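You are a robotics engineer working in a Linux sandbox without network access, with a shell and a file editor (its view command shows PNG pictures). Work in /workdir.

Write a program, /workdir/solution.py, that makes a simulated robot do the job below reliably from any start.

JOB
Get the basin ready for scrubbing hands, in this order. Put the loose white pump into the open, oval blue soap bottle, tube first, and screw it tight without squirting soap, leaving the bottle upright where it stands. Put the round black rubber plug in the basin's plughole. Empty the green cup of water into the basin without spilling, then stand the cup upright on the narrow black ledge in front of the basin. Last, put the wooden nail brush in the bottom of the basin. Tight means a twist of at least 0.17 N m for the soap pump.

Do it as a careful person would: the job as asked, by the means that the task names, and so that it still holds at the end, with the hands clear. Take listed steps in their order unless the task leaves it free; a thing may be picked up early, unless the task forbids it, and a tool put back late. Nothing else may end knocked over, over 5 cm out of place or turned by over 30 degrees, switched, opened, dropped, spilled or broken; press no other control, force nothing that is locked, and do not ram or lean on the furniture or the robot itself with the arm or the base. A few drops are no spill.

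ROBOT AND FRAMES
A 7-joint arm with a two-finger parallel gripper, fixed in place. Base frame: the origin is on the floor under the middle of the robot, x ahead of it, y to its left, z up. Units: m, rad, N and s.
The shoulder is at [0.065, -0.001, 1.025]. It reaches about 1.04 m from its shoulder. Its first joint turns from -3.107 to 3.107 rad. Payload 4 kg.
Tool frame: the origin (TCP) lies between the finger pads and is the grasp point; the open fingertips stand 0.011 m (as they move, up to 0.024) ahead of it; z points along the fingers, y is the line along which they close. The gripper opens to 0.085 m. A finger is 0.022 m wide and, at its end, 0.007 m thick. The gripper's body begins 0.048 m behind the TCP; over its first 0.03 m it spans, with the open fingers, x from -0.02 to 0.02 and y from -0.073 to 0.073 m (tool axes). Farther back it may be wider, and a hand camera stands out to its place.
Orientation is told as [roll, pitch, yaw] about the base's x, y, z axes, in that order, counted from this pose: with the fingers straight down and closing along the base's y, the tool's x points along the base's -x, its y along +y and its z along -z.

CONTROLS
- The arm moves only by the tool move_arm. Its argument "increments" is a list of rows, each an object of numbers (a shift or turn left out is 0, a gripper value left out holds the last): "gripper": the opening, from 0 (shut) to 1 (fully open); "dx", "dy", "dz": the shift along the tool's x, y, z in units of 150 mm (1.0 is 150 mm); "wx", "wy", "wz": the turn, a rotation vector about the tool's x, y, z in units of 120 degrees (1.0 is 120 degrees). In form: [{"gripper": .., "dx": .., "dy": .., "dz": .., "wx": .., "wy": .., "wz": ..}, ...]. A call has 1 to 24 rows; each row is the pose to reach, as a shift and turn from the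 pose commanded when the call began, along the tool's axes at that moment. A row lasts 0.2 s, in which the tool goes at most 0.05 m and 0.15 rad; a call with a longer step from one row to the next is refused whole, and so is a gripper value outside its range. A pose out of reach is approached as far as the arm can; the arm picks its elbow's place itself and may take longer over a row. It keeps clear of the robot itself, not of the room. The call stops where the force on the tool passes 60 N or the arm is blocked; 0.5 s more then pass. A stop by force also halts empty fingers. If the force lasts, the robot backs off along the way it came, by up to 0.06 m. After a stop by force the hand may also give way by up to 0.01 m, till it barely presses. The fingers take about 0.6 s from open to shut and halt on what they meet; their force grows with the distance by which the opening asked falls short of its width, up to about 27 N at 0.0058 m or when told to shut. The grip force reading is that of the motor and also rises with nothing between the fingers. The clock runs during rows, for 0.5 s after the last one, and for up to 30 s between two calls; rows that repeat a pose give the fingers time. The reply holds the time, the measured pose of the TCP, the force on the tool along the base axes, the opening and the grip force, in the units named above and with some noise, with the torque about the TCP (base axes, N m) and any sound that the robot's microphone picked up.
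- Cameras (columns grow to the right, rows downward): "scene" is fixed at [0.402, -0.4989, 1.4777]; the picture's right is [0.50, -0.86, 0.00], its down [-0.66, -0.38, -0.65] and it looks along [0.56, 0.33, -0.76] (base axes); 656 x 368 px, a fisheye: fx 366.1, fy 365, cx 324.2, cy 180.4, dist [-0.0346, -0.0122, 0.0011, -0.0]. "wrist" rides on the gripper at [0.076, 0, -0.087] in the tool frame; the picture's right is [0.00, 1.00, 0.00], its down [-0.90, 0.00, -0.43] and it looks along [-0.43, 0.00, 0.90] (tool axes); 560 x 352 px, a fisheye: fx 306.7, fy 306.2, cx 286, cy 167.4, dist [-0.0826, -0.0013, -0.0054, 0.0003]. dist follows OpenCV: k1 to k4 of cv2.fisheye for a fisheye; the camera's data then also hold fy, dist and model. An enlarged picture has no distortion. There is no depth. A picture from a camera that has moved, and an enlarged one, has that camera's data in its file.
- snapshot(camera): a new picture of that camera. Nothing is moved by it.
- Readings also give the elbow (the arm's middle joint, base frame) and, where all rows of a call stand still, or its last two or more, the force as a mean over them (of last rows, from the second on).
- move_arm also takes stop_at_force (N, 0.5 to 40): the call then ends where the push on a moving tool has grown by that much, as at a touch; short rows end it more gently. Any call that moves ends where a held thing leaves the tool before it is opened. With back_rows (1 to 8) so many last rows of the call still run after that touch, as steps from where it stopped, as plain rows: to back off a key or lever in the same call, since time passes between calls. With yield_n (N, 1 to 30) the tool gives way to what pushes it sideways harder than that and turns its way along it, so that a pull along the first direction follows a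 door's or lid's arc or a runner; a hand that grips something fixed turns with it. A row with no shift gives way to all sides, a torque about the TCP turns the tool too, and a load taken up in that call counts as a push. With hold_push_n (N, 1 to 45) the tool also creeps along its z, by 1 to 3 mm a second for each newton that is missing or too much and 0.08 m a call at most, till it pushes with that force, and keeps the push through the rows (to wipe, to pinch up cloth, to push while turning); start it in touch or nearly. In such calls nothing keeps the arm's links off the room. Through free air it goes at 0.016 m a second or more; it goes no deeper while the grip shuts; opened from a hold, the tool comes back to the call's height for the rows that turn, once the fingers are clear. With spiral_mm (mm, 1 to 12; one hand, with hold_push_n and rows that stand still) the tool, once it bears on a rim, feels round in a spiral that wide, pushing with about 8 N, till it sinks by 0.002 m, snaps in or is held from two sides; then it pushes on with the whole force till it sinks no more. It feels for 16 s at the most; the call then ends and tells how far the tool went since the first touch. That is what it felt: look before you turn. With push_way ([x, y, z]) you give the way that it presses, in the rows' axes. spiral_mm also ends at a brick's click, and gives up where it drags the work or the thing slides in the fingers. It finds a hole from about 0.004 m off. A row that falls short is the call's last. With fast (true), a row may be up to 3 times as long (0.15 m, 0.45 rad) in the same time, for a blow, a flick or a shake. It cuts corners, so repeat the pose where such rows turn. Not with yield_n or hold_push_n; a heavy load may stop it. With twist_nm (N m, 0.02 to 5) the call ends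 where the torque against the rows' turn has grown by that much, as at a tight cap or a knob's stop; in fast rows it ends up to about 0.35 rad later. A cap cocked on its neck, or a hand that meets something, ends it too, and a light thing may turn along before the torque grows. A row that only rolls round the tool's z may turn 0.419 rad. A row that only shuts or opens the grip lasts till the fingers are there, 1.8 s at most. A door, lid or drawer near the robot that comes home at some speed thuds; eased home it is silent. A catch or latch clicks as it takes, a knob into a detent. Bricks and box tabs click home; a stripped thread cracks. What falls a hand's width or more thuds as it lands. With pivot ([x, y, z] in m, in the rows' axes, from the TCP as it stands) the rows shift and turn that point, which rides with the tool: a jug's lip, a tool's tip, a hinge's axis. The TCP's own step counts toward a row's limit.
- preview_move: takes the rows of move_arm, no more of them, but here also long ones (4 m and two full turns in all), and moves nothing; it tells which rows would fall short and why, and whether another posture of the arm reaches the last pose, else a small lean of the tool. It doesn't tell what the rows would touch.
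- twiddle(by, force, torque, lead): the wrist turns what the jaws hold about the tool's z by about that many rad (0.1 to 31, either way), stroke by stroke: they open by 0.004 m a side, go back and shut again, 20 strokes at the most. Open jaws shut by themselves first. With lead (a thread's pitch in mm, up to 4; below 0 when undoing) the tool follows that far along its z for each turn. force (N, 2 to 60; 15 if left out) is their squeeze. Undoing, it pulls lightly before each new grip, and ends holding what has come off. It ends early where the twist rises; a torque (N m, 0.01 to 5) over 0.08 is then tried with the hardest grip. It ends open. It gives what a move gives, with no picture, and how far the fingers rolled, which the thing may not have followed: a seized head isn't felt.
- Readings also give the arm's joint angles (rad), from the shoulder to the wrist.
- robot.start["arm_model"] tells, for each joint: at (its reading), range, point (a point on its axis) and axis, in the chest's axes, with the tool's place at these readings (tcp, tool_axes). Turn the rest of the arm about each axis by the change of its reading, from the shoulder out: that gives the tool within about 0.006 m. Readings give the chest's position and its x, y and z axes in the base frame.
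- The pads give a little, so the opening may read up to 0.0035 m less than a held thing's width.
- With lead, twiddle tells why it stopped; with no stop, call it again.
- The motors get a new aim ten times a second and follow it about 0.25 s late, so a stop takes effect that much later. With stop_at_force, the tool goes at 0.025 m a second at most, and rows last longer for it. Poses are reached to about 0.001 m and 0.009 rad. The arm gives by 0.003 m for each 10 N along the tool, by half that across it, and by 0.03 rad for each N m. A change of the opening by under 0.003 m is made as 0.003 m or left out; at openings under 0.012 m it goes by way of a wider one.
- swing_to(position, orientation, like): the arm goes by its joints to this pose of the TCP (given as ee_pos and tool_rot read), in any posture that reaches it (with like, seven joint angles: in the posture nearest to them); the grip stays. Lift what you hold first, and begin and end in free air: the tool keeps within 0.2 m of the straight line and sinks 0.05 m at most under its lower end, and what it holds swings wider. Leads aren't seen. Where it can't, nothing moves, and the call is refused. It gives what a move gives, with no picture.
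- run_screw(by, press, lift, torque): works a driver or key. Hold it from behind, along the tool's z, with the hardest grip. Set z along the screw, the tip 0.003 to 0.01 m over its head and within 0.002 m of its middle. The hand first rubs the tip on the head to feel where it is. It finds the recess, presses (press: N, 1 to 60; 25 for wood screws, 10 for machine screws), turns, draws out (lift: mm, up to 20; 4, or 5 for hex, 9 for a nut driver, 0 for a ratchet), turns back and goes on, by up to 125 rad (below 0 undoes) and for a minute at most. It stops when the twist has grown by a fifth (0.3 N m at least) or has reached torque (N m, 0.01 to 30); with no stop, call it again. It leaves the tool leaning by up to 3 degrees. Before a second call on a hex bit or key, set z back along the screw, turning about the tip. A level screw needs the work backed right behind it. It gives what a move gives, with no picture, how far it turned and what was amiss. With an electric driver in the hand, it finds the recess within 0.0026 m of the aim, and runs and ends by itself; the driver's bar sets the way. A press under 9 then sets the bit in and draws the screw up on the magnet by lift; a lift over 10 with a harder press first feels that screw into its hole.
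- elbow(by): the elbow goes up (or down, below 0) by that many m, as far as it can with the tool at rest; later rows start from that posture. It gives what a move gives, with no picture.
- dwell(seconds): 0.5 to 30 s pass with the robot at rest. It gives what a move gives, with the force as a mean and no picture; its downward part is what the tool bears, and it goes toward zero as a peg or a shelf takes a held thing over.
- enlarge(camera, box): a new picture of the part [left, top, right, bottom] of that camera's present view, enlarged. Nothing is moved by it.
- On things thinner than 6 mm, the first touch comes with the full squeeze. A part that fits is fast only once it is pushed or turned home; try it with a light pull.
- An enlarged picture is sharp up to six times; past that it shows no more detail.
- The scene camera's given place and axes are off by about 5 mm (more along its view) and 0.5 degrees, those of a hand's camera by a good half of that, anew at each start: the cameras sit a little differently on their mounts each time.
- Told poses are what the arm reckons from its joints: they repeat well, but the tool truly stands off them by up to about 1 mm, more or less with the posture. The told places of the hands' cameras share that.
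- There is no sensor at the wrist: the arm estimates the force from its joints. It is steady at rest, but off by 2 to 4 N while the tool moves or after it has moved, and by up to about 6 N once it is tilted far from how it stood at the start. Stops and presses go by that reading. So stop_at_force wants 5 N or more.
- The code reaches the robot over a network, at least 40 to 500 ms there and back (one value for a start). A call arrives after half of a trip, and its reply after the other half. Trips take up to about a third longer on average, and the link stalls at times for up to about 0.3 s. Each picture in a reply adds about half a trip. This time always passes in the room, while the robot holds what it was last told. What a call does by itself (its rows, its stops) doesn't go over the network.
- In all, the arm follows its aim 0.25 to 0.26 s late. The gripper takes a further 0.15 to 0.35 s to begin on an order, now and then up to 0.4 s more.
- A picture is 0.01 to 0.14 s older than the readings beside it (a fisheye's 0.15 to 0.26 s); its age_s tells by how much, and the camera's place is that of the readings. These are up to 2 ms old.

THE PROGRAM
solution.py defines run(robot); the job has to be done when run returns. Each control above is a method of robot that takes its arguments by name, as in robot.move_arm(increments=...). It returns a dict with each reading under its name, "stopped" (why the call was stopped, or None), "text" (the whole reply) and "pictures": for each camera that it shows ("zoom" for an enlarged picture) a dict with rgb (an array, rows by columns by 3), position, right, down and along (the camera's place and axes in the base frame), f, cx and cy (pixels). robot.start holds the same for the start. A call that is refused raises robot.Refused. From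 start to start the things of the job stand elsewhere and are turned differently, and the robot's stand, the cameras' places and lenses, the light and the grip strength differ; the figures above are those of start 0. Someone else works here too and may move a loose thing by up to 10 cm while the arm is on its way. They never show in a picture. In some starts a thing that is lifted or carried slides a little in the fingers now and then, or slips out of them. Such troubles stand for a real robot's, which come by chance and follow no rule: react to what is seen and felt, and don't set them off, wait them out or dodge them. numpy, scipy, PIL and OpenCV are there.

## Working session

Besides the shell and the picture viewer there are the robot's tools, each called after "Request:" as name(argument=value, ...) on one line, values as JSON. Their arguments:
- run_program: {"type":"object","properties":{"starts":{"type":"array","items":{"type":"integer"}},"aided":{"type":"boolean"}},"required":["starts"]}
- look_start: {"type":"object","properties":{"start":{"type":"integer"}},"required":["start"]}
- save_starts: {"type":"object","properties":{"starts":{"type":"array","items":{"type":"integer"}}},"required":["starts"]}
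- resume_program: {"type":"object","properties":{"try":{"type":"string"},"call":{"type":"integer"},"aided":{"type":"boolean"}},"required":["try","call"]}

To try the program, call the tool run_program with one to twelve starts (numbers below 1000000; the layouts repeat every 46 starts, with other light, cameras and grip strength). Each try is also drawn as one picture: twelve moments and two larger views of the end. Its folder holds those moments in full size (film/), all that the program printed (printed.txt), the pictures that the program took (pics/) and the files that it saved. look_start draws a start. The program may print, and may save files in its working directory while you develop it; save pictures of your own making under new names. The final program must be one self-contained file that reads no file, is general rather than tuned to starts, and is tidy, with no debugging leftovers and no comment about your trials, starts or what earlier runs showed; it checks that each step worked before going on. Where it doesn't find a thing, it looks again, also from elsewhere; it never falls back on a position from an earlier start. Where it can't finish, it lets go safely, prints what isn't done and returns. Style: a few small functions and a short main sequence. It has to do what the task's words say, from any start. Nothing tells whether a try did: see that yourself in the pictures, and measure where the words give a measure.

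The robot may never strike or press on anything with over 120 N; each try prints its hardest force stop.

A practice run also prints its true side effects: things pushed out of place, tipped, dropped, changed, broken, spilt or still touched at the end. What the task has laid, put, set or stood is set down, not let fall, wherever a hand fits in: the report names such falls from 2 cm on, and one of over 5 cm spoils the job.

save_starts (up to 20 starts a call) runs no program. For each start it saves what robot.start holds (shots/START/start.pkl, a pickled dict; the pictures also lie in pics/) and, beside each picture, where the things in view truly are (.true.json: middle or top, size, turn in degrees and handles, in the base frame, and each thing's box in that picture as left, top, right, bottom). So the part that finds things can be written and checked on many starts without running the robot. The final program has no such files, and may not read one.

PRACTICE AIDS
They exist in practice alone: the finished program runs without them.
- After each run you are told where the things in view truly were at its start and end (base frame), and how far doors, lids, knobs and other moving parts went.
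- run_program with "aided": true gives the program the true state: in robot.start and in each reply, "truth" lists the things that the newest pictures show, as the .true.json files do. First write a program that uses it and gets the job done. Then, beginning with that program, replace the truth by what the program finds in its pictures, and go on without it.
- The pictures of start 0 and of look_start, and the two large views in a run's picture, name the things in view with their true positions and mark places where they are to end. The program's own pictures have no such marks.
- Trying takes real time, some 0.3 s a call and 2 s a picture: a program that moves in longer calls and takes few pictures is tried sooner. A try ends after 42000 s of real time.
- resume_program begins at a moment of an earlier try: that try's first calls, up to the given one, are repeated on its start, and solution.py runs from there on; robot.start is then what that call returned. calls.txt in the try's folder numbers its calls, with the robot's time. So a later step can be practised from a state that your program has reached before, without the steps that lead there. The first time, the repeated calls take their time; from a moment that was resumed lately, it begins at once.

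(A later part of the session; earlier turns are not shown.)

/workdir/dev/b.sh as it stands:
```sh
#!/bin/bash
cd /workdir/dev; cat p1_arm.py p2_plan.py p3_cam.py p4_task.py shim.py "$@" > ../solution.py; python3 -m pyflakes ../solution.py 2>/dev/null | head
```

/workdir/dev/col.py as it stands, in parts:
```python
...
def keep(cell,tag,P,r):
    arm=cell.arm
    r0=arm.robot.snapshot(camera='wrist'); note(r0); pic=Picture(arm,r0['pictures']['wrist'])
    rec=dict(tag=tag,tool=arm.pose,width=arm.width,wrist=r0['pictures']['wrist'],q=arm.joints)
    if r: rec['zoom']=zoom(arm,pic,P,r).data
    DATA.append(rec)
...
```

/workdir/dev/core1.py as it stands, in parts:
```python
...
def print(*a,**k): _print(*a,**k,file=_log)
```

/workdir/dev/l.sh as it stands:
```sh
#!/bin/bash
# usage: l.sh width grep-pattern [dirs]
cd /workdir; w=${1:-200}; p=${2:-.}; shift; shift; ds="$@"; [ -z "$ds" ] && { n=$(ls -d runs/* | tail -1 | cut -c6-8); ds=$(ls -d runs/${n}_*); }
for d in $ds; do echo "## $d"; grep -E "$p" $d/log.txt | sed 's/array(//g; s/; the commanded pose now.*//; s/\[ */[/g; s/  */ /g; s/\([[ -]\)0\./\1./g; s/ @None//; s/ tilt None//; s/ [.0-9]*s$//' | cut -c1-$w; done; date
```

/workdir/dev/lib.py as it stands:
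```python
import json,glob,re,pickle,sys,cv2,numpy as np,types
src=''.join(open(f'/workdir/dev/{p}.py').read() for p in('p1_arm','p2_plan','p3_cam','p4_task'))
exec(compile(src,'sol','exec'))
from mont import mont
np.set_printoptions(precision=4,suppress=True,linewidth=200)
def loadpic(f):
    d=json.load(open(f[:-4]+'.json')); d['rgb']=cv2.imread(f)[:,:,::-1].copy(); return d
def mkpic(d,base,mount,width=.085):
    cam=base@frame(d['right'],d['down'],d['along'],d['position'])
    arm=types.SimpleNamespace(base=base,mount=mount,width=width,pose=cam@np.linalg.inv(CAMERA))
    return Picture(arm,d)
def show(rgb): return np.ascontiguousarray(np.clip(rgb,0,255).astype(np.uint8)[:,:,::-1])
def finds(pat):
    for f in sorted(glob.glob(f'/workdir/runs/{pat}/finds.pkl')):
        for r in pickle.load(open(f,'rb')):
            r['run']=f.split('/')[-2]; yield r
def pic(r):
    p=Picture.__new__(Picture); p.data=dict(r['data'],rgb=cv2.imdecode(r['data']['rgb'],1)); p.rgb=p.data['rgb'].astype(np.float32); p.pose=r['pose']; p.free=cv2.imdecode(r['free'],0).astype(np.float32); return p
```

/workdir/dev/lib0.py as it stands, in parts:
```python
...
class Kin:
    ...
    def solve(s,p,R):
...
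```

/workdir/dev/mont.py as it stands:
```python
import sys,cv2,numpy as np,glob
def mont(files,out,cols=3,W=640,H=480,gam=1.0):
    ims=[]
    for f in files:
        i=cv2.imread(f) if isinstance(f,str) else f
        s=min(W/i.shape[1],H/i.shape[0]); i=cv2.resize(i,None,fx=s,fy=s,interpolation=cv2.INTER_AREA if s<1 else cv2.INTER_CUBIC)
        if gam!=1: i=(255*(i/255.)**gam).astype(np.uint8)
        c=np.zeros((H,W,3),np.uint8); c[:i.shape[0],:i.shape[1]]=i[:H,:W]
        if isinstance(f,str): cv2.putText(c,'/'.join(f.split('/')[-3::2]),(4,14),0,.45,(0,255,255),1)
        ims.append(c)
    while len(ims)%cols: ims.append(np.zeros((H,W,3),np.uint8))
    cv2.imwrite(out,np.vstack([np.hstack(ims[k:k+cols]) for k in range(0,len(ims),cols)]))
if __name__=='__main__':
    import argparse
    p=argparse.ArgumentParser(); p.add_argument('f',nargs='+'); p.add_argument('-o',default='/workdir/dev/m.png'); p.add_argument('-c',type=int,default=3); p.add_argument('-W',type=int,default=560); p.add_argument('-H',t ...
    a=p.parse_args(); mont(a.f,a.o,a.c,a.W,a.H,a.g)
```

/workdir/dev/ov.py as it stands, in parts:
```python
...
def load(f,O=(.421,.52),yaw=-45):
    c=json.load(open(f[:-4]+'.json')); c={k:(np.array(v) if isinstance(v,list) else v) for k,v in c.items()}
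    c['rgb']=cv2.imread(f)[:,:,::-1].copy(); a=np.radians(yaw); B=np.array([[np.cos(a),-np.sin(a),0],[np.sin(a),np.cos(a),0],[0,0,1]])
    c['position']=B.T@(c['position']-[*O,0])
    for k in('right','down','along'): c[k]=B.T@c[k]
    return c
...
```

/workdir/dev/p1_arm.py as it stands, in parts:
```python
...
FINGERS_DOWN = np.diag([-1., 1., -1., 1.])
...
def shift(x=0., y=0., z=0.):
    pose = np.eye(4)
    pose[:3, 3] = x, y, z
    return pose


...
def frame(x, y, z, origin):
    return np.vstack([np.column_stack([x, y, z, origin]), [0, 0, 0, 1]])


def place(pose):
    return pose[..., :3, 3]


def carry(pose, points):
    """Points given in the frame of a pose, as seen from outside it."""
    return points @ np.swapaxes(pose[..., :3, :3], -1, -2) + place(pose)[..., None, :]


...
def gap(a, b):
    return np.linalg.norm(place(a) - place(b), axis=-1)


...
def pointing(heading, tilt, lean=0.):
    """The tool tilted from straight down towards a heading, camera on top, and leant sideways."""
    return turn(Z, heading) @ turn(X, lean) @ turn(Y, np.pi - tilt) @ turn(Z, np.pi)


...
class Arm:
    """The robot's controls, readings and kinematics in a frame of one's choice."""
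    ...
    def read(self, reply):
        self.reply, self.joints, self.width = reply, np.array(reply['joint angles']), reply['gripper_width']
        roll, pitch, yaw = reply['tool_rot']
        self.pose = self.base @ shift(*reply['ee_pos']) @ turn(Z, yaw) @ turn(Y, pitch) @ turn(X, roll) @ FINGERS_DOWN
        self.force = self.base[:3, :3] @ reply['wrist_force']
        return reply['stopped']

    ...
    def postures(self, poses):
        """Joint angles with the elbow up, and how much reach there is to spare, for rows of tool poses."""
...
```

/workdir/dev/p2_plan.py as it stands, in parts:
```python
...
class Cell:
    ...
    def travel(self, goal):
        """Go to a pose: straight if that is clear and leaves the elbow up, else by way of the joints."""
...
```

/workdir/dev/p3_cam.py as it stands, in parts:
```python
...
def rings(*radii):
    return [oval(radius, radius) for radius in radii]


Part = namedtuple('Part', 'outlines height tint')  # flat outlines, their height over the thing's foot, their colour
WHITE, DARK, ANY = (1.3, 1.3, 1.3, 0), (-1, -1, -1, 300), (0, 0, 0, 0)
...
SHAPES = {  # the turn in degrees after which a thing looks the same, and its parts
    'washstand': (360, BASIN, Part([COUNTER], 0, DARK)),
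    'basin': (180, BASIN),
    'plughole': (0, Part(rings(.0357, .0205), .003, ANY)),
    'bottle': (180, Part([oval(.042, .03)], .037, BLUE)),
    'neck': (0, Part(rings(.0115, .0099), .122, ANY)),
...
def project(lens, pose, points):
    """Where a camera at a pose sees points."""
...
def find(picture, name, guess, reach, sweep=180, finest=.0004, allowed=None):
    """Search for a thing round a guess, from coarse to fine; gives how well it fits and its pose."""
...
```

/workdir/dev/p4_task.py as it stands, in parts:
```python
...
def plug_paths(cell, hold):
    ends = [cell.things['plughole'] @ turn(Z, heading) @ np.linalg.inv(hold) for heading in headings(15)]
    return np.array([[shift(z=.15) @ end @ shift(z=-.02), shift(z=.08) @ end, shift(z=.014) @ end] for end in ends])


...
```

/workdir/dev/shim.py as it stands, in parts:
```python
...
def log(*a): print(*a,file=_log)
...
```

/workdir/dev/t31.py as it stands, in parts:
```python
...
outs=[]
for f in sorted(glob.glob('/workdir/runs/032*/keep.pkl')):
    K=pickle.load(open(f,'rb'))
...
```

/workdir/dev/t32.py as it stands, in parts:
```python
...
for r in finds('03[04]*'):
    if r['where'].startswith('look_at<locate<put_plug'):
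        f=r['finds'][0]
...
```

View /workdir/dev/m.png

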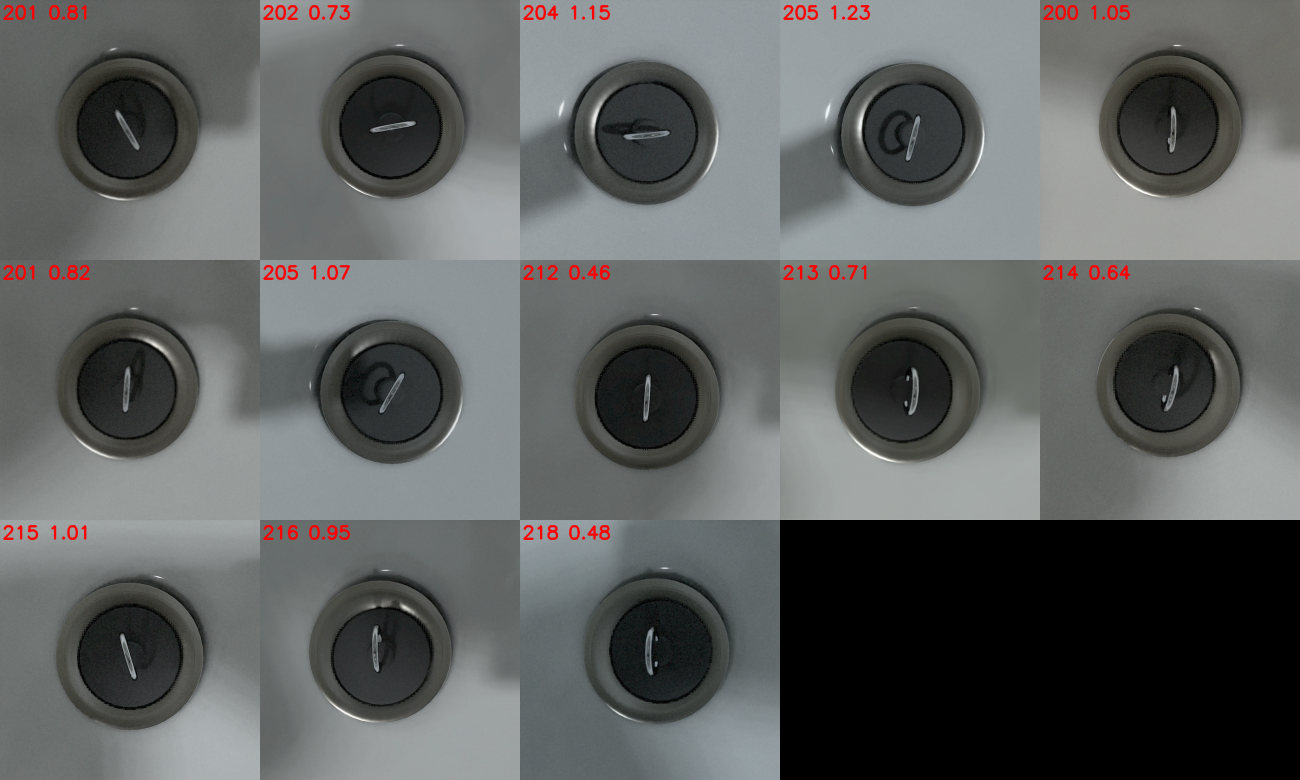

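```bash
cd /workdir/dev && cat > t33.py <<'E'
from lib import *
for f in sorted(glob.glob('/workdir/runs/03[04]*/keep.pkl')):
    K=[k for k in pickle.load(open(f,'rb')) if k['name']=='plug']
    if len(K)<2: continue
    k=K[1]; L=open(f.replace('keep.pkl','log.txt')).read().split('\n')
    B=k['base']; plug=place(B@shift(*k['true']['plug']['centre'])); hole=place(B@shift(*k['true']['plughole']['top']))
    exp=place(k['tool']@k['hold'])
    out=[]
    for l in L:
        if l.startswith('m press<set_down<put_plug'):
            v=re.findall(r'\[([^\]]*)\]',l); p=np.array(v[0].split(),float); out.append('%s F[%s]'%(((p-place(k['tool']))*1000+[0,0,14]).round(1),v[2]))
    tilt=[l.split('tilt')[1].split()[0] for l in L if 'look_at<locate<put_plug' in l][0]
    d=(plug-hole)*1000
    print(f.split('/')[-2],'off',d[:2].round(1),'z %.1f'%(d[2]-19-14),'tool-y %.1f'%(d[:2]@k['tool'][:2,1]),'holeerr',((place(k['things']['plughole'])-hole)*1000).round(1),'tilt',tilt,*out)
E
python3 t33.py | sed 's/  */ /g'
```

```text
030_start201 off [-0.7 -0.7] z 0.0 tool-y -0.9 holeerr [-0.3 -1.7 0. ] tilt 2 [0.6 0. 0.2] F[ 4. -5. 15.] [0.4 0.1 0.3] F[ 2. 1. -0.]
030_start202 off [-0. 1.4] z 0.0 tool-y 1.2 holeerr [0.5 0.5 0. ] tilt 3 [ 0.8 1. -0.9] F[ 1. -2. 14.] [ 0.3 0.4 -1.4] F[-2. 3. 1.]
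030_start204 off [2.1 0.7] z 0.0 tool-y -2.0 holeerr [0.7 1.8 0. ] tilt 3 [-2. -0.7 0. ] F[ 1. -8. 15.] [-1.9 -0.5 0.3] F[-0. -2. 0.]
030_start205 off [3.5 0.7] z 0.0 tool-y 1.2 holeerr [1.6 0.1 0. ] tilt 7 [-1.5 0.4 2.9] F[ 1. -7. 15.] [-1.5 0.6 3.1] F[-0. -1. 2.]
034_start200 off [-2.1 -0.7] z 1.0 tool-y -1.7 holeerr [-0.9 -0.4 0. ] tilt 9 [0.8 0.8 0.8] F[ 1. -4. 15.] [-1.2 -0.5 2.4] F[-1. 2. 0.]
034_start201 off [-0.7 -0.7] z -1.0 tool-y -1.0 holeerr [-0.3 -1.9 0. ] tilt 0 [0.8 0.2 0.5] F[ 2. -5. 15.] [0.6 0.3 0.6] F[3. 2. 2.]
034_start205 off [-0.7 -0.7] z 0.0 tool-y 0.3 holeerr [1.5 0.1 0. ] tilt 0 [ 1.1 0.9 -0.1] F[ 1. -8. 16.] [ 1. 0.9 -0.1] F[1. 0. 1.]
034_start212 off [0.7 0.7] z 0.0 tool-y 1.0 holeerr [0.1 0.8 0. ] tilt 1 [-0.9 -0.8 0.4] F[ 1. -7. 15.] [-1. -0.7 0.2] F[-1. 1. 1.]
034_start213 off [-0.7 2.1] z 0.0 tool-y 1.5 holeerr [0.6 0.5 0. ] tilt 13 [ 0.7 -1.1 1.8] F[ 4. -8. 15.] [-0.1 -0.7 4. ] F[ 1. -1. 1.]
034_start214 off [-2.1 0.7] z 0.0 tool-y 0.1 holeerr [ 1.5 -0.8 0. ] tilt 13 [0.8 0.8 3.1] F[ 4. -5. 15.] [0.3 0.6 3.3] F[1. 1. 2.]
034_start215 off [2.1 0.7] z -1.0 tool-y 1.2 holeerr [-0.3 2.5 0. ] tilt 2 [-1.1 -1.2 1.1] F[ -2. -11. 15.] [-1. -1.3 0.7] F[-5. -2. -0.]
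034_start216 off [ 3.5 -0.7] z -1.0 tool-y 1.2 holeerr [-0.1 -0.1 0. ] tilt 14 [-1.6 0.3 4. ] F[ 0. -10. 14.] [-1.2 0.7 4.4] F[-1. -3. 1.]
034_start218 off [0. 2.8] z -1.0 tool-y 2.5 holeerr [-0.2 -0.5 0. ] tilt 12 [-0. -0.2 4.2] F[ 4. -5. 14.] [ 0.9 -0.5 4.2] F[ 1. -1. 2.]
```

```bash
cd /workdir/dev && cat > t32.py <<'E'
from lib import *
SHAPES['flange']=(0,Part(rings(.0357),.003,ANY))
for r in finds('03[04]*'):
    if r['where'].startswith('look_at<locate<put_plug'):
        f=r['finds'][0]
        if f['guess'][2,3]<.76: continue
        p=pic(r); L=open(f'/workdir/runs/{r["run"]}/log.txt').read().split('\n')
        tilt=[l.split('tilt')[1].split()[0] for l in L if 'look_at<locate<put_plug' in l][0]
        m0,H=find(p,'plughole',f['guess'],.03,finest=.0002)
        m1,F=find(p,'flange',f['guess'],.03,finest=.0002)
        m,R=find(p,'ring',F,.012)
        print(r['run'],tilt,'plug %.2f hole %.2f flange %.2f ring %.2f'%(f['mark'],m0,m1,m),'H %.1f F %.1f'%(gap(H,f['guess'])*1e3,gap(F,f['guess'])*1e3),'ring off %.1f'%(gap(R,F)*1000),(place(R)-place(F))[:2]*1000,'plug off %.1f'%(gap(f['found'],F)*1000))
print()
for r in finds('034*'):
    if r['where'].startswith('look_at<calib'):
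        f=r['finds'][0]; p=pic(r)
        m1,F=find(p,'flange',f['guess'],.03,finest=.0002); m,R=find(p,'ring',F,.012); print('%.2f/%.2f/%.1f'%(m1,m,gap(R,F)*1000),end=' ')
E
python3 t32.py
```

```text
030_start201 2 plug 0.81 hole 0.58 flange 0.92 ring 0.73 H 0.4 F 0.4 ring off 0.9 [ 0.7917 -0.3958] plug off 0.1
030_start202 3 plug 0.73 hole 0.71 flange 1.13 ring 0.76 H 0.0 F 0.0 ring off 0.0 [0. 0.] plug off 1.0
030_start204 3 plug 1.15 hole 0.69 flange 1.10 ring 0.77 H 0.0 F 0.2 ring off 0.8 [ 0.     -0.7917] plug off 0.7
030_start205 7 plug 1.23 hole 0.69 flange 1.07 ring 0.75 H 0.3 F 0.3 ring off 0.9 [-0.3958 -0.7917] plug off 1.4
034_start200 9 plug 1.05 hole 0.70 flange 1.12 ring 0.68 H 0.2 F 0.2 ring off 2.0 [1.9792 0.3958] plug off 1.3
034_start201 0 plug 0.82 hole 0.60 flange 0.95 ring 0.82 H 0.4 F 0.4 ring off 0.4 [0.3958 0.    ] plug off 0.5
034_start205 0 plug 1.07 hole 0.66 flange 1.05 ring 0.78 H 0.4 F 0.4 ring off 0.0 [0. 0.] plug off 0.1
034_start212 1 plug 0.46 hole 0.80 flange 1.24 ring 0.80 H 0.2 F 0.2 ring off 0.4 [0.     0.3958] plug off 1.7
034_start213 13 plug 0.71 hole 0.70 flange 1.10 ring 0.66 H 0.2 F 0.2 ring off 3.6 [2.7708 2.375 ] plug off 2.2
034_start214 13 plug 0.64 hole 0.63 flange 0.99 ring 0.66 H 0.3 F 0.3 ring off 3.2 [2.7708 1.5833] plug off 2.9
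034_start215 2 plug 1.01 hole 0.59 flange 0.95 ring 0.78 H 0.4 F 0.4 ring off 0.6 [-0.3958 -0.3958] plug off 0.1
034_start216 14 plug 0.95 hole 0.71 flange 1.12 ring 0.63 H 0.2 F 0.2 ring off 2.0 [-1.9792 -0.3958] plug off 2.4
034_start218 12 plug 0.48 hole 0.62 flange 0.97 ring 0.70 H 0.3 F 0.3 ring off 3.2 [-1.5833 -2.7708] plug off 1.2

0.80/0.38/17.1 0.73/0.30/13.4 0.75/0.29/14.0 0.90/0.39/17.1 0.88/0.38/17.4 0.72/0.29/13.5 0.89/0.31/14.9 1.00/0.28/14.7 0.91/0.27/13.9 0.90/0.29/17.4 0.90/0.26/6.9 0.87/0.30/13.9 0.84/0.31/17.1 0.84/0.27/14.3 0.84/0.28/14.2 1.08/0.30/17.4 1.09/0.28/13.6 1.10/0.29/13.7 0.56/0.28/15.2 0.55/0.27/15.3 0.44/0.31/15.5 0.82/0.35/15.5 0.80/0.38/16.2 0.67/0.34/17.4 0.76/0.30/15.2 0.74/0.27/14.7 0.47/0.34/15.5 0.70/0.31/17.4 0.68/0.29/17.4 0.52/0.33/15.8 
```

```bash
cd /workdir/dev && for s in 201 213; do ./l.sh 190 '.' runs/034_start$s | sed -n '/===== put_brush/,$p' | grep -v still_there | head -22; done; ./l.sh 190 '.' runs/034_start217 | sed -n '/===== tighten/,$p' | tail -32 | head -22
```

```text
===== put_brush [3.0264 .7423 -3.3374]
m swing<travel<go_over<surve 448.1 [.1694 -.2719 1.0829] q [.3 -. -.1 1.8 -.1 1.1 .4] F [-. -1. -2.] w .0852 .1 
m grip<go_over<survey 449.8 [.1694 -.2719 1.0828] q [.3 -. -.1 1.8 -.1 1.1 .4] F [-. -1. -2.] w .0 22.9 
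 f survey brush .79 [-.1367 -.2278] -18 off 298.3 err [-2.4 .2] 3 z .761 tilt 0
m swing<travel<go_over<look_ 455.4 [-.1097 -.2437 .8762] q [1. .4 . 2.2 -.9 .4 1.7] F [2. -. -1.] w .0 22.6 
m grip<go_over<look_at<locat 456.8 [-.1097 -.2435 .8764] q [1. .4 . 2.2 -.9 .4 1.7] F [2. -. -1.] w .0852 .2 
 f look_at<locate<take<put_br brush .78 [-.1342 -.23 ] -21 off 3.3 err [.1 -2. ] 0 z .761 tilt 0
m reach<travel<take<put_brus 459.1 [-.08 -.2434 .9709] q [1. .1 .2 2.1 -.6 .8 1.4] F [-. -1. -1.] w .0852 .0 
m swing<travel<take<put_brus 464.3 [-.0801 -.2752 .9699] q [1.6 .1 -.1 2.2 .9 .8 2.9] F [-. -2. .] w .0852 .2 
m reach<travel<take<put_brus 465.7 [-.13 -.2758 .8917] q [1.6 .4 -.1 2.2 1.1 .7 2.5] F [. -1. 2.] w .0852 .1 
m grip<take<put_brush 466.9 [-.1301 -.276 .892 ] q [1.6 .4 -.1 2.2 1.1 .7 2.5] F [. -. 2.] w .0523 .1 
m take<put_brush 470.4 [-.1303 -.2746 .8326] q [1.7 .5 -.1 2.3 1.3 .6 2.2] F [. -. -1.] w .0523 .1 
m take<put_brush 472.5 [-.1243 -.26 .8073] q [1.7 .6 -. 2.3 1.5 .6 2. ] F [1. -1. .] w .0523 .0 
m take<put_brush 474.6 [-.1181 -.2434 .7832] q [1.6 .7 -. 2.3 1.7 .6 1.9] F [1. -. .] w .0523 .0 
m grip<take<put_brush 476.3 [-.1181 -.2436 .7833] q [1.6 .7 -. 2.3 1.7 .6 1.9] F [1. -1. 1.] w .0391 31.6 
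 H brush in tool [-1.3 -2.6 1.7] world [-.1 3.4 -. ] tilt 1 expected 0 @ None None
m put_brush 478.5 [-.1292 -.2748 .9733] q [1.5 .2 -.3 2.1 .9 .9 2.8] F [1. -. -2.] w .0391 31.4 
!! there is no clear way detour<travel<bring<put_br
m press<free_hand 479.7 [-.1294 -.2753 .9704] q [1.5 .2 -.3 2.1 .9 .9 2.8] F [2. -1. -2.] w .0391 31.4 
m grip<free_hand 480.6 [-.1295 -.2753 .9707] q [1.5 .2 -.3 2.1 .9 .9 2.8] F [2. -1. -2.] w .0391 30.9 
m free_hand 482.4 [-.1292 -.2754 1.0601] q [1.2 .1 -.6 1.9 .7 1.1 3.1] F [1. -2. -1.] w .0391 31.4 
m reach<travel<free_hand 484.9 [.0203 -.2756 1.0603] q [-.3 .5 -2.1 2.1 1.1 1.4 3. ] F [-. -. -2.] w .0391 31.3 
===== put_brush [1.8172 .2417 2.3345]
m swing<travel<go_over<surve 486.0 [.1701 -.2711 1.083 ] q [.7 .2 . 1.6 -.1 1.1 .2] F [1. -1. -1.] w .0852 .0 
m grip<go_over<survey 487.6 [.1702 -.2712 1.083 ] q [.7 .2 . 1.6 -.1 1.1 .2] F [1. -1. -1.] w .0 18.4 
 f survey brush .74 [-.2129 -.2098] -84 off 376.5 err [-.9 1.3] 0 z .761 tilt 0
m swing<travel<go_over<look_ 491.5 [-.0802 -.2318 .9698] q [1. .4 -. 1.8 -.4 .6 .8] F [2. -. 1.] w .0 18.7 
m reach<travel<go_over<look_ 493.0 [-.1901 -.2308 .8761] q [1.3 .6 -. 1.8 -.3 .4 .6] F [1. -. 1.] w .0 18.7 
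m grip<go_over<look_at<locat 494.7 [-.1902 -.2313 .8763] q [1.3 .6 -. 1.8 -.3 .4 .6] F [1. -. -1.] w .0852 .0 
 f look_at<locate<take<put_br brush .79 [-.2118 -.2109] -84 off 1.6 err [.2 .2] 0 z .761 tilt 0
m reach<travel<take<put_brus 498.2 [-.0804 -.2311 1.0402] q [1. .3 . 1.6 -.3 .9 .7] F [-. -2. 1.] w .0849 .1 
m swing<travel<take<put_brus 509.3 [-.0806 -.2449 1.0398] q [.8 .3 . 1.7 -.7 1. -2.8] F [2. -1. 1.] w .0852 .1 
m reach<travel<take<put_brus 511.7 [-.1682 -.2465 .891 ] q [.9 .6 -.2 1.9 -1. .5 -2.5] F [1. -1. .] w .0852 .1 
m grip<take<put_brush 513.2 [-.1682 -.2465 .8911] q [.9 .6 -.2 1.9 -1. .5 -2.5] F [1. -1. .] w .0519 .1 
m take<put_brush 516.6 [-.1684 -.245 .8302] q [.8 .7 -.3 1.9 -1.1 .4 -2.3] F [-. -2. 3.] w .0519 .1 
m grip<take<put_brush 517.8 [-.1685 -.2449 .8307] q [.8 .7 -.3 1.9 -1.1 .4 -2.3] F [-. -2. 3.] w .0519 .0 
m take<put_brush 519.8 [-.1688 -.2461 .8883] q [.9 .6 -.2 1.9 -1. .5 -2.5] F [1. -1. .] w .0519 .2 
m reach<travel<go_over<look_ 521.5 [-.0796 -.2453 .9709] q [.8 .4 -. 1.8 -.8 .8 -2.6] F [. -2. 1.] w .0519 .0 
m swing<travel<go_over<look_ 530.8 [-.0801 -.2379 .9697] q [1.1 .3 -. 1.8 -.2 .5 .3] F [-. -1. .] w .0519 .1 
m reach<travel<go_over<look_ 532.3 [-.1966 -.2384 .8765] q [1.4 .6 .1 1.8 -.1 .3 . ] F [. -2. 1.] w .0519 .0 
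m grip<go_over<look_at<locat 533.6 [-.196 -.2381 .8763] q [1.4 .6 .1 1.8 -.1 .3 . ] F [-1. -1. 2.] w .0852 .1 
 f look_at<locate<take<put_br brush .49 [-.2226 -.1753] -85 off 37.2 err [2.1 -19.4] 0 z .761 tilt 0
m reach<travel<go_over<look_ 536.0 [-.0797 -.2386 .9708] q [1.1 .3 -. 1.8 -.2 .6 .3] F [-1. . -.] w .0852 .0 
m swing<travel<go_over<look_ 538.2 [-.0804 -.1971 .9695] q [1. .4 -. 1.7 -.3 .7 .8] F [1. -1. 2.] w .0852 .0 
m press<twist_head<tighten_p 338.2 [.0115 -.2507 .8935] q [1.9 .6 1.1 1.9 -.6 1. -1.4] F [-2. 1. 2.] w .0213 40.7 ['hardest press of base, trunk or arm so far: 47 N']
m grip<let_go<twist_head<tig 339.6 [.0116 -.2514 .8928] q [1.9 .6 1.1 1.9 -.6 1. -1.4] F [-2. -. -.] w .0447 .0 ['hardest press of base, trunk or arm so far: 47 N']
m let_go<twist_head<tighten_ 340.4 [.0116 -.2513 .8929] q [1.9 .6 1.1 1.9 -.6 1. -1.4] F [-2. . -.] w .0447 .1 ["out of reach, approached as far as the arm can: row 1 (row 1: the arm would m
m reach<travel<go_over<look_ 341.4 [.0116 -.2513 .8929] q [1.9 .6 1.1 1.9 -.6 1. -1.4] F [-2. -. -1.] w .0447 .0 ["out of reach, approached as far as the arm can: row 1 (row 1: the arm would
m reach<travel<go_over<look_ 342.3 [.0116 -.2513 .8929] q [1.9 .6 1.1 1.9 -.6 1. -1.4] F [-2. -. -1.] w .0447 .0 ["out of reach, approached as far as the arm can: row 1 (row 1: the arm would
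m reach<travel<go_over<look_ 343.2 [.0116 -.2513 .8929] q [1.9 .6 1.1 1.9 -.6 1. -1.4] F [-2. -. -.] w .0447 .1 ["out of reach, approached as far as the arm can: row 1 (row 1: the arm would 
m reach<travel<go_over<look_ 344.1 [.0116 -.2513 .8929] q [1.9 .6 1.1 1.9 -.6 1. -1.4] F [-2. -. -.] w .0447 .0 ["out of reach, approached as far as the arm can: row 1 (row 1: the arm would 
m press<free_hand 345.4 [.0114 -.2512 .8908] q [1.9 .6 1.1 1.9 -.6 1. -1.4] F [-2. -. -.] w .0447 .1 ['hardest press of base, trunk or arm so far: 47 N']
m grip<let_go<free_hand 346.7 [.0114 -.2512 .8908] q [1.9 .6 1.1 1.9 -.6 1. -1.4] F [-2. -. -.] w .0695 .0 ['hardest press of base, trunk or arm so far: 47 N']
m let_go<free_hand 347.6 [.0114 -.2512 .8908] q [1.9 .6 1.1 1.9 -.6 1. -1.4] F [-2. -. -.] w .0695 .1 ["out of reach, approached as far as the arm can: row 1 (row 1: the arm would meet the r
m reach<travel<go_over<look_ 348.6 [.0114 -.2512 .8908] q [1.9 .6 1.1 1.9 -.6 1. -1.4] F [-2. -. -.] w .0695 .1 ["out of reach, approached as far as the arm can: row 1 (row 1: the arm would 
m reach<travel<go_over<look_ 349.4 [.0114 -.2512 .8908] q [1.9 .6 1.1 1.9 -.6 1. -1.4] F [-2. -. -.] w .0695 .1 ["out of reach, approached as far as the arm can: row 1 (row 1: the arm would 
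m reach<travel<go_over<look_ 350.3 [.0114 -.2512 .8908] q [1.9 .6 1.1 1.9 -.6 1. -1.4] F [-2. -. -.] w .0695 .1 ["out of reach, approached as far as the arm can: row 1 (row 1: the arm would 
m reach<travel<go_over<look_ 351.2 [.0114 -.2512 .8908] q [1.9 .6 1.1 1.9 -.6 1. -1.4] F [-2. -. -.] w .0695 .1 ["out of reach, approached as far as the arm can: row 1 (row 1: the arm would 
m press<free_hand 352.6 [.0116 -.2512 .8896] q [1.9 .6 1.1 1.9 -.6 1. -1.4] F [-2. -. -.] w .0695 .1 ['hardest press of base, trunk or arm so far: 47 N']
m grip<let_go<free_hand 353.8 [.0116 -.2512 .8897] q [1.9 .6 1.1 1.9 -.6 1. -1.4] F [-2. -. -.] w .0853 .1 ['hardest press of base, trunk or arm so far: 47 N']
m let_go<free_hand 354.8 [.0116 -.2512 .8897] q [1.9 .6 1.1 1.9 -.6 1. -1.4] F [-3. -. -.] w .0853 .0 ["out of reach, approached as far as the arm can: row 1 (row 1: the arm would meet the r
m reach<travel<go_over<look_ 355.7 [.0116 -.2512 .8897] q [1.9 .6 1.1 1.9 -.6 1. -1.4] F [-2. -. -.] w .0853 .0 ["out of reach, approached as far as the arm can: row 1 (row 1: the arm would 
m reach<travel<go_over<look_ 356.6 [.0116 -.2512 .8897] q [1.9 .6 1.1 1.9 -.6 1. -1.4] F [-2. -. -.] w .0853 .1 ["out of reach, approached as far as the arm can: row 1 (row 1: the arm would 
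m reach<travel<go_over<look_ 357.5 [.0116 -.2512 .8897] q [1.9 .6 1.1 1.9 -.6 1. -1.4] F [-2. -1. -.] w .0853 .0 ["out of reach, approached as far as the arm can: row 1 (row 1: the arm would
m reach<travel<go_over<look_ 358.4 [.0116 -.2512 .8897] q [1.9 .6 1.1 1.9 -.6 1. -1.4] F [-2. -. -.] w .0853 .0 ["out of reach, approached as far as the arm can: row 1 (row 1: the arm would 
m press<free_hand 359.7 [.0115 -.251 .8874] q [1.9 .6 1.1 1.9 -.6 1. -1.4] F [-1. . -1.] w .0853 .1 ['hardest press of base, trunk or arm so far: 47 N']
```

```bash
cd /workdir/dev && grep -n 'hardest press' ../runs/034*/log.txt | awk -F: '!s[$1]++' | cut -c1-250; ./l.sh 175 '^m' runs/034_start217 | sed -n '/twist_head/,$p' | grep -v 'm grip' | awk '/hardest/{n++} n<4' | tail -32;  grep -m1 'out of reach' ../runs/034_start217/log.txt | cut -c130-400
```

```text
../runs/034_start217/log.txt:215:m twist_head<tighten_pump 336.1 [ 0.0115 -0.2479  0.8928] q [ 1.9  0.6  1.   1.9 -0.6  1.  -1.4] F [-2. -2. 36.] w 0.0213 40.3 ['the forearm leant on something, up to 51 N', 'hardest press of base, trunk or arm so far
m press<twist_head<tighten_p 268.4 [.0117 -.2486 .896 ] q [1.1 .4 -.1 1.9 . .9 1.6] F [. -6. 35.] w .0213 42.1 
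m twist_head<tighten_pump 272.5 [.0114 -.2486 .8949] q [1.5 .4 .5 1.9 -.2 .9 -.4] F [. -7. 35.] w .0213 42.1 
m press<twist_head<tighten_p 274.4 [.0118 -.2491 .8955] q [1.5 .4 .5 1.9 -.2 .9 -.4] F [-3. . 2.] w .0213 41.7 
m let_go<twist_head<tighten_ 277.1 [.0126 -.2499 .9558] q [1.5 .3 .5 1.8 -.2 1. -.5] F [-1. 1. -1.] w .0455 .1 
m reach<travel<go_over<look_ 279.1 [.0202 -.2797 1.0026] q [1.7 -.1 .4 2.2 .2 .6 -.4] F [-2. -3. -2.] w .0455 .1 
m swing<travel<twist_head<ti 290.7 [.0111 -.2502 .9515] q [1.2 .3 -. 1.8 . 1. 2.5] F [-4. -. -1.] w .0853 .0 
m twist_head<tighten_pump 294.6 [.0114 -.2501 .9044] q [1.1 .4 -. 1.9 . .9 2.5] F [-2. -1. .] w .0452 .1 
m reach<twist_head<tighten_p 295.5 [.0114 -.2496 .9012] q [1.1 .4 -. 1.9 . .9 2.5] F [-3. -1. -1.] w .0452 .1 
m press<twist_head<tighten_p 301.0 [.0112 -.2496 .8947] q [1.1 .4 -. 1.9 . .9 2.5] F [-2. -2. 8.] w .0248 .3 
m press<twist_head<tighten_p 304.2 [.0112 -.2493 .8947] q [1.1 .4 -. 1.9 . .9 2.5] F [-. -7. 33.] w .0213 41.5 
m twist_head<tighten_pump 308.3 [.011 -.2476 .8937] q [1.5 .4 .5 1.9 -.2 .9 .5] F [1. -6. 34.] w .0213 41.4 
m press<twist_head<tighten_p 310.2 [.0117 -.2492 .8945] q [1.5 .4 .5 1.9 -.2 .9 .5] F [-2. 1. .] w .0213 41.6 
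m let_go<twist_head<tighten_ 312.8 [.0119 -.25 .9545] q [1.5 .3 .5 1.8 -.2 1. .4] F [-2. . -2.] w .0455 .0 
m reach<travel<go_over<look_ 314.3 [.0257 -.2764 1.0027] q [1.6 -.1 .5 2.2 -.1 .6 .3] F [-2. -1. -3.] w .0455 .0 
m reach<travel<twist_head<ti 318.6 [.0111 -.2508 .9501] q [1.5 .3 .5 1.8 -.2 1. .4] F [-3. 1. -2.] w .0853 .0 
m twist_head<tighten_pump 322.3 [.0115 -.2498 .9051] q [1.5 .4 .5 1.9 -.2 .9 .5] F [-2. -1. -1.] w .0452 .1 
m reach<twist_head<tighten_p 323.2 [.0109 -.2508 .9008] q [1.5 .4 .5 1.9 -.2 .9 .5] F [-3. -. -3.] w .0452 .1 
m press<twist_head<tighten_p 328.4 [.0111 -.2506 .8936] q [1.5 .4 .4 1.9 -.2 .9 .5] F [-1. -3. 8.] w .0253 .8 
m press<twist_head<tighten_p 332.0 [.0114 -.2501 .8936] q [1.5 .4 .4 1.9 -.2 .9 .5] F [2. -6. 34.] w .0213 40.4 
m twist_head<tighten_pump 336.1 [.0115 -.2479 .8928] q [1.9 .6 1. 1.9 -.6 1. -1.4] F [-2. -2. 36.] w .0213 40.3 ['the forearm leant on something, up to 51 N', 'hardest press o
m press<twist_head<tighten_p 338.2 [.0115 -.2507 .8935] q [1.9 .6 1.1 1.9 -.6 1. -1.4] F [-2. 1. 2.] w .0213 40.7 ['hardest press of base, trunk or arm so far: 47 N']
m let_go<twist_head<tighten_ 340.4 [.0116 -.2513 .8929] q [1.9 .6 1.1 1.9 -.6 1. -1.4] F [-2. . -.] w .0447 .1 ["out of reach, approached as far as the arm can: row 1 (row 1: 
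m reach<travel<go_over<look_ 341.4 [.0116 -.2513 .8929] q [1.9 .6 1.1 1.9 -.6 1. -1.4] F [-2. -. -1.] w .0447 .0 ["out of reach, approached as far as the arm can: row 1 (row 1
m reach<travel<go_over<look_ 342.3 [.0116 -.2513 .8929] q [1.9 .6 1.1 1.9 -.6 1. -1.4] F [-2. -. -1.] w .0447 .0 ["out of reach, approached as far as the arm can: row 1 (row 1
m reach<travel<go_over<look_ 343.2 [.0116 -.2513 .8929] q [1.9 .6 1.1 1.9 -.6 1. -1.4] F [-2. -. -.] w .0447 .1 ["out of reach, approached as far as the arm can: row 1 (row 1:
m reach<travel<go_over<look_ 344.1 [.0116 -.2513 .8929] q [1.9 .6 1.1 1.9 -.6 1. -1.4] F [-2. -. -.] w .0447 .0 ["out of reach, approached as far as the arm can: row 1 (row 1:
m press<free_hand 345.4 [.0114 -.2512 .8908] q [1.9 .6 1.1 1.9 -.6 1. -1.4] F [-2. -. -.] w .0447 .1 ['hardest press of base, trunk or arm so far: 47 N']
m let_go<free_hand 347.6 [.0114 -.2512 .8908] q [1.9 .6 1.1 1.9 -.6 1. -1.4] F [-2. -. -.] w .0695 .1 ["out of reach, approached as far as the arm can: row 1 (row 1: the arm w
m reach<travel<go_over<look_ 348.6 [.0114 -.2512 .8908] q [1.9 .6 1.1 1.9 -.6 1. -1.4] F [-2. -. -.] w .0695 .1 ["out of reach, approached as far as the arm can: row 1 (row 1:
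m reach<travel<go_over<look_ 349.4 [.0114 -.2512 .8908] q [1.9 .6 1.1 1.9 -.6 1. -1.4] F [-2. -. -.] w .0695 .1 ["out of reach, approached as far as the arm can: row 1 (row 1:
m reach<travel<go_over<look_ 350.3 [.0114 -.2512 .8908] q [1.9 .6 1.1 1.9 -.6 1. -1.4] F [-2. -. -.] w .0695 .1 ["out of reach, approached as far as the arm can: row 1 (row 1:
m reach<travel<go_over<look_ 351.2 [.0114 -.2512 .8908] q [1.9 .6 1.1 1.9 -.6 1. -1.4] F [-2. -. -.] w .0695 .1 ["out of reach, approached as far as the arm can: row 1 (row 1:
["out of reach, approached as far as the arm can: row 1 (row 1: the arm would meet the robot's body; short by 0.02 m and 0.0 rad)", 'hardest press of base, trunk or arm so far: 47 N']
```

View /workdir/runs/034_start217/film.png

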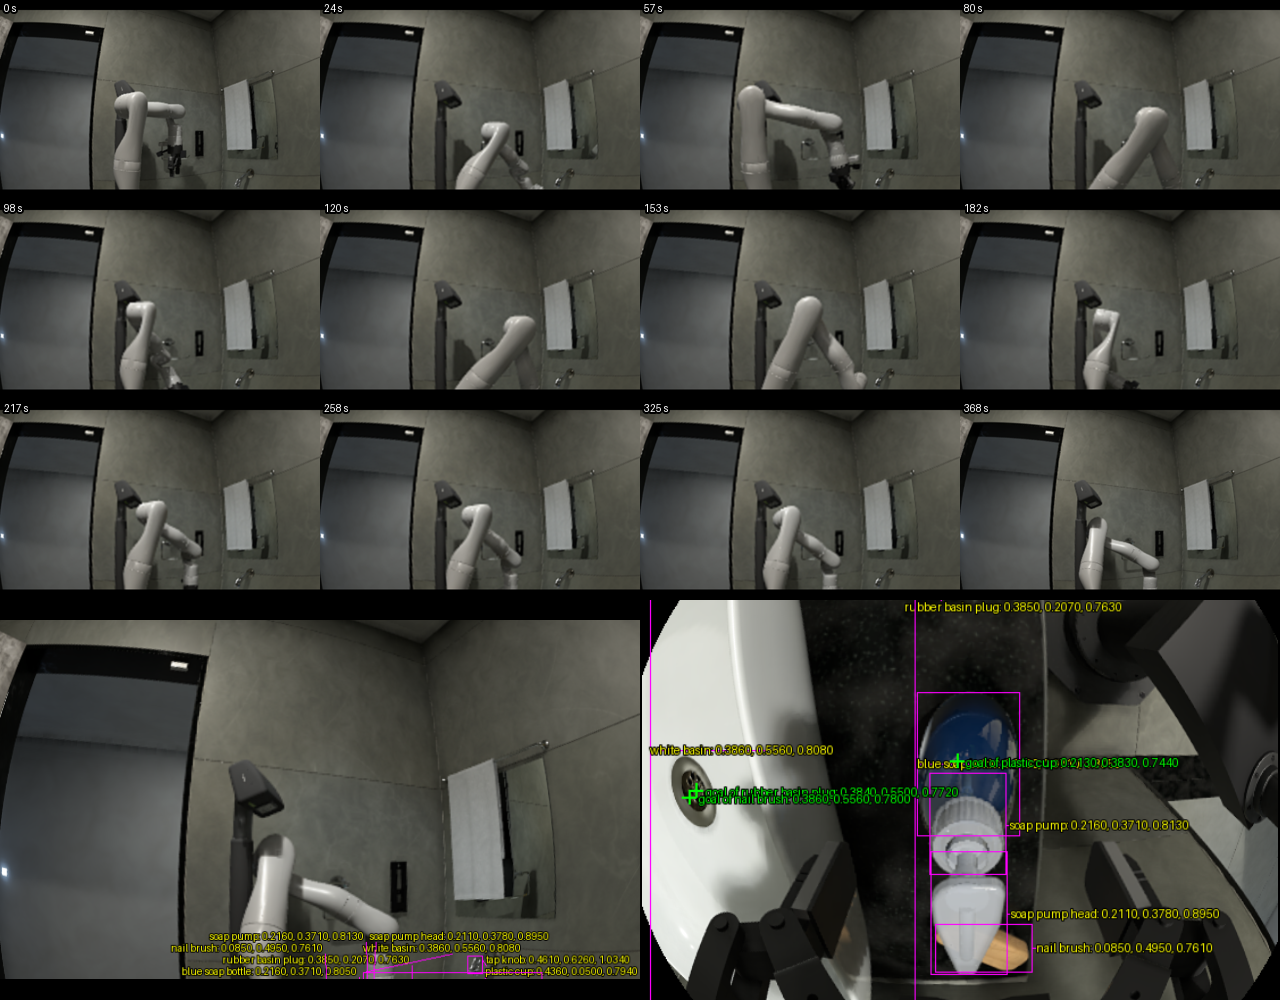

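```bash
cd /workdir/dev && cat > t34.py <<'E'
from lib import *
outs=[]
for s in range(48):
    st=pickle.load(open(f'/workdir/shots/{s}/start.pkl','rb')); d=st['pictures']['scene']
    P=frame(d['right'],d['down'],d['along'],d['position'])
    u=project(d,P,np.array([[-.08,.22,1.45],[-.08,.22,1.1]])); h,w=d['rgb'].shape[:2]
    if (u>0).all() and (u<[w,h]).all(): print(s,np.round(d['position'],2),u.round(),w,h)
E
python3 t34.py
```

```text
1 [ 0.4  -0.5   1.32] [[323. 120.]
 [323. 266.]] 656 368
11 [ 0.4  -0.5   1.32] [[211. 161.]
 [211. 308.]] 656 368
34 [ 0.4  -0.65  1.48] [[ 48. 188.]
 [ 64. 319.]] 656 368
41 [ 0.22 -0.5   1.32] [[369.  72.]
 [367. 234.]] 656 368
42 [ 0.4  -0.5   1.48] [[276. 205.]
 [279. 343.]] 656 368
44 [ 0.4  -0.5   1.48] [[289. 184.]
 [292. 322.]] 656 368
46 [ 0.22 -0.5   1.48] [[387.  21.]
 [379. 172.]] 656 368
```

```bash
cd /workdir/dev && cat > t34.py <<'E'
from lib import *
outs=[]
for s in (1,41,42,46):
    st=pickle.load(open(f'/workdir/shots/{s}/start.pkl','rb')); d=st['pictures']['scene']
    P=frame(d['right'],d['down'],d['along'],d['position'])
    im=cv2.resize(show(255*(d['rgb']/255)**.6),None,fx=2,fy=2,interpolation=cv2.INTER_CUBIC)
    for x,c in((0,(0,0,255)),(-.2,(0,255,0))):
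      for z in (1,1.1,1.2,1.3,1.4,1.5,1.6):
        u=project(d,P,np.array([x,.2,z]))*2; cv2.circle(im,u.astype(int).tolist(),2,c,-1)
    u=project(d,P,np.array([-.08,.22,1.35]))*2; x0=int(np.clip(u[0]-250,0,812)); outs.append(im[:640,x0:x0+500])
cv2.imwrite('m.png',np.vstack([np.hstack(outs[:2]),np.hstack(outs[2:])]))
E
python3 t34.py
```

```text
(no output)
```

View /workdir/dev/m.png

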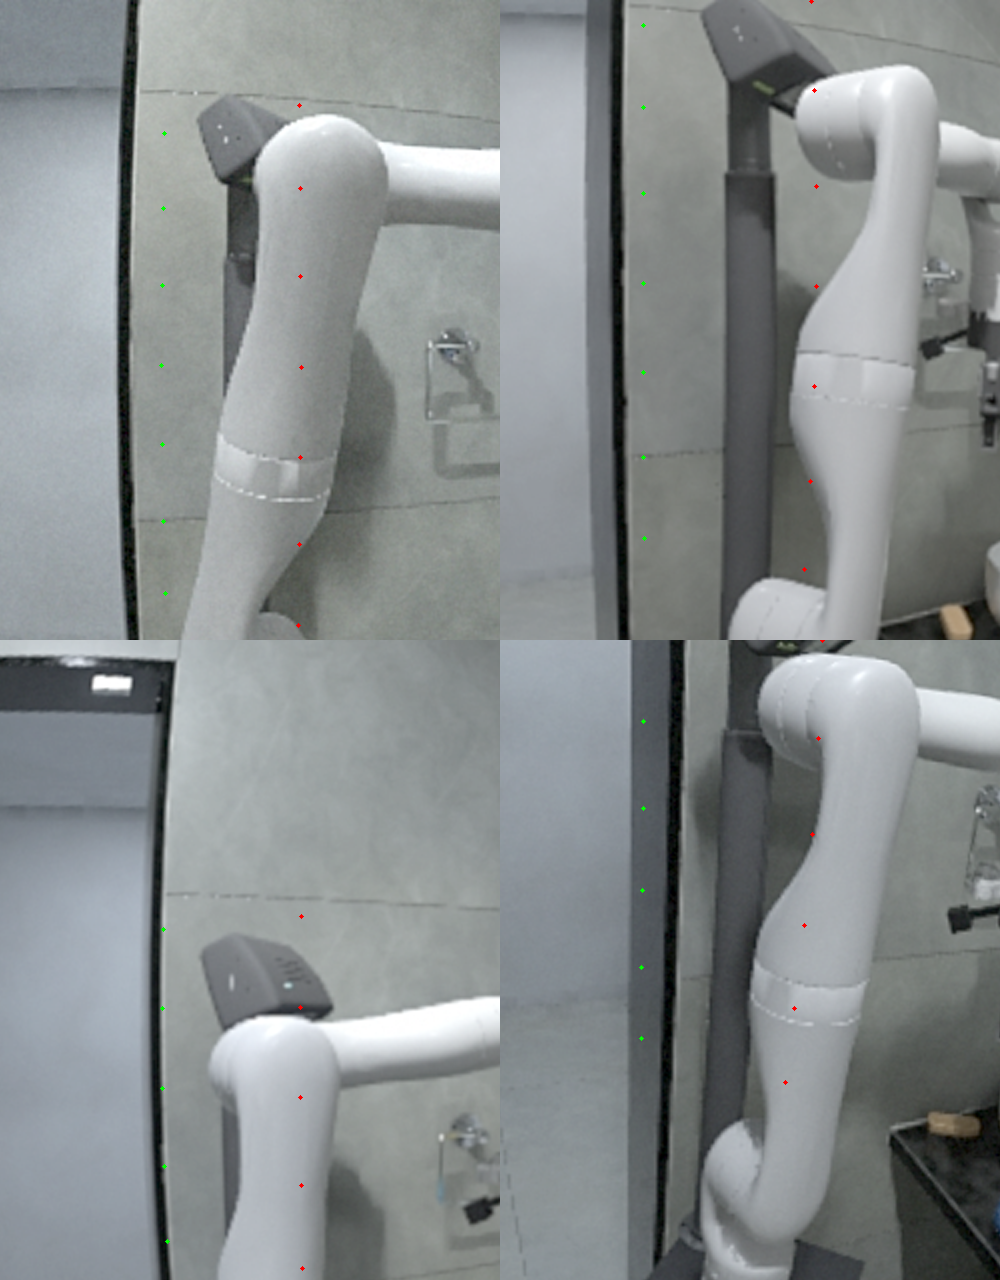

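```bash
cd /workdir/dev && cat > t34.py <<'E'
from lib import *
from scipy.optimize import least_squares
D={}
for s in (1,11,34,41,42,44,46):
    d=pickle.load(open(f'/workdir/shots/{s}/start.pkl','rb'))['pictures']['scene']; P=frame(d['right'],d['down'],d['along'],d['position'])
    u=project(d,P,np.array([-.08,.22,1.35]))*2; D[s]=d,P,int(np.clip(u[0]-250,0,812))
def ray(s,u,v):
    d,P,x0=D[s]; t=np.array([(u+x0+.5)/2-.5,(v+.5)/2-.5])
    r=least_squares(lambda a:project(d,P,carry(P,np.array([[a[0],a[1],1.]])))[0]-t,[0,0]).x
    w=P[:3,:3]@[r[0],r[1],1]; return place(P),w/np.linalg.norm(w)
def tri(rays,dim=3):
    A=0;b=0
    for o,w in rays:
        o=o[:dim];w=w[:dim]/np.linalg.norm(w[:dim]); M=np.eye(dim)-np.outer(w,w); A=A+M; b=b+M@o
    return np.linalg.solve(A,b)
print('pole',tri([ray(1,240,230),ray(41,250,130),ray(41,249,300),ray(46,243,150)],2))
print('collar',tri([ray(1,240,258),ray(41,250,174),ray(46,247,93)]))
print('head front low near corner',tri([ray(41,333,75),ray(42,332,368)]))
print('head back near corner',tri([ray(1,198,120),ray(41,202,12),ray(42,201,312)]))
print('head low near corner',tri([ray(1,222,183),ray(41,232,84),ray(42,222,385)]))
E
python3 t34.py
cat > x4.py <<'E'
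def swing_test(cell):
    arm=cell.arm
    for name,P in (('counter',shift(.3,-.3,.72)@pointing(1.5,0)),('wall',shift(-.3,-.2,1.05)@pointing(1.5,0)),('rim',shift(0,-.17,.85)@pointing(1.5,0)),('cup',cell.things['cup']@shift(.03,0,.03)@pointing(1.5,0))):
        cell.travel(shift(.1,-.25,1.05)@pointing(1.5,0))
        try: arm.swing(P,arm.postures(P[None])[0][0],0) 
        except Trouble as e: log('T',name,e)
def swing(self,pose,joints,h=0):
    goal = np.linalg.inv(self.base) @ pose
    angles = Rotation.from_matrix((goal @ FINGERS_DOWN)[:3, :3]).as_euler('xyz').tolist()
    try: self.read(self.robot.swing_to(position=place(goal).tolist(), orientation=angles, like=joints.tolist()))
    except self.robot.Refused: pass
Arm.swing=swing
STEPS=[STEPS[0],(swing_test,['cup'],'')]
E
./b.sh x4.py
```

```text
pole [-0.0638  0.1731]
collar [-0.0453  0.1367  1.4101]
head front low near corner [0.0296 0.1962 1.5064]
head back near corner [-0.0689  0.099   1.5619]
head low near corner [-0.0404  0.1012  1.4867]
```

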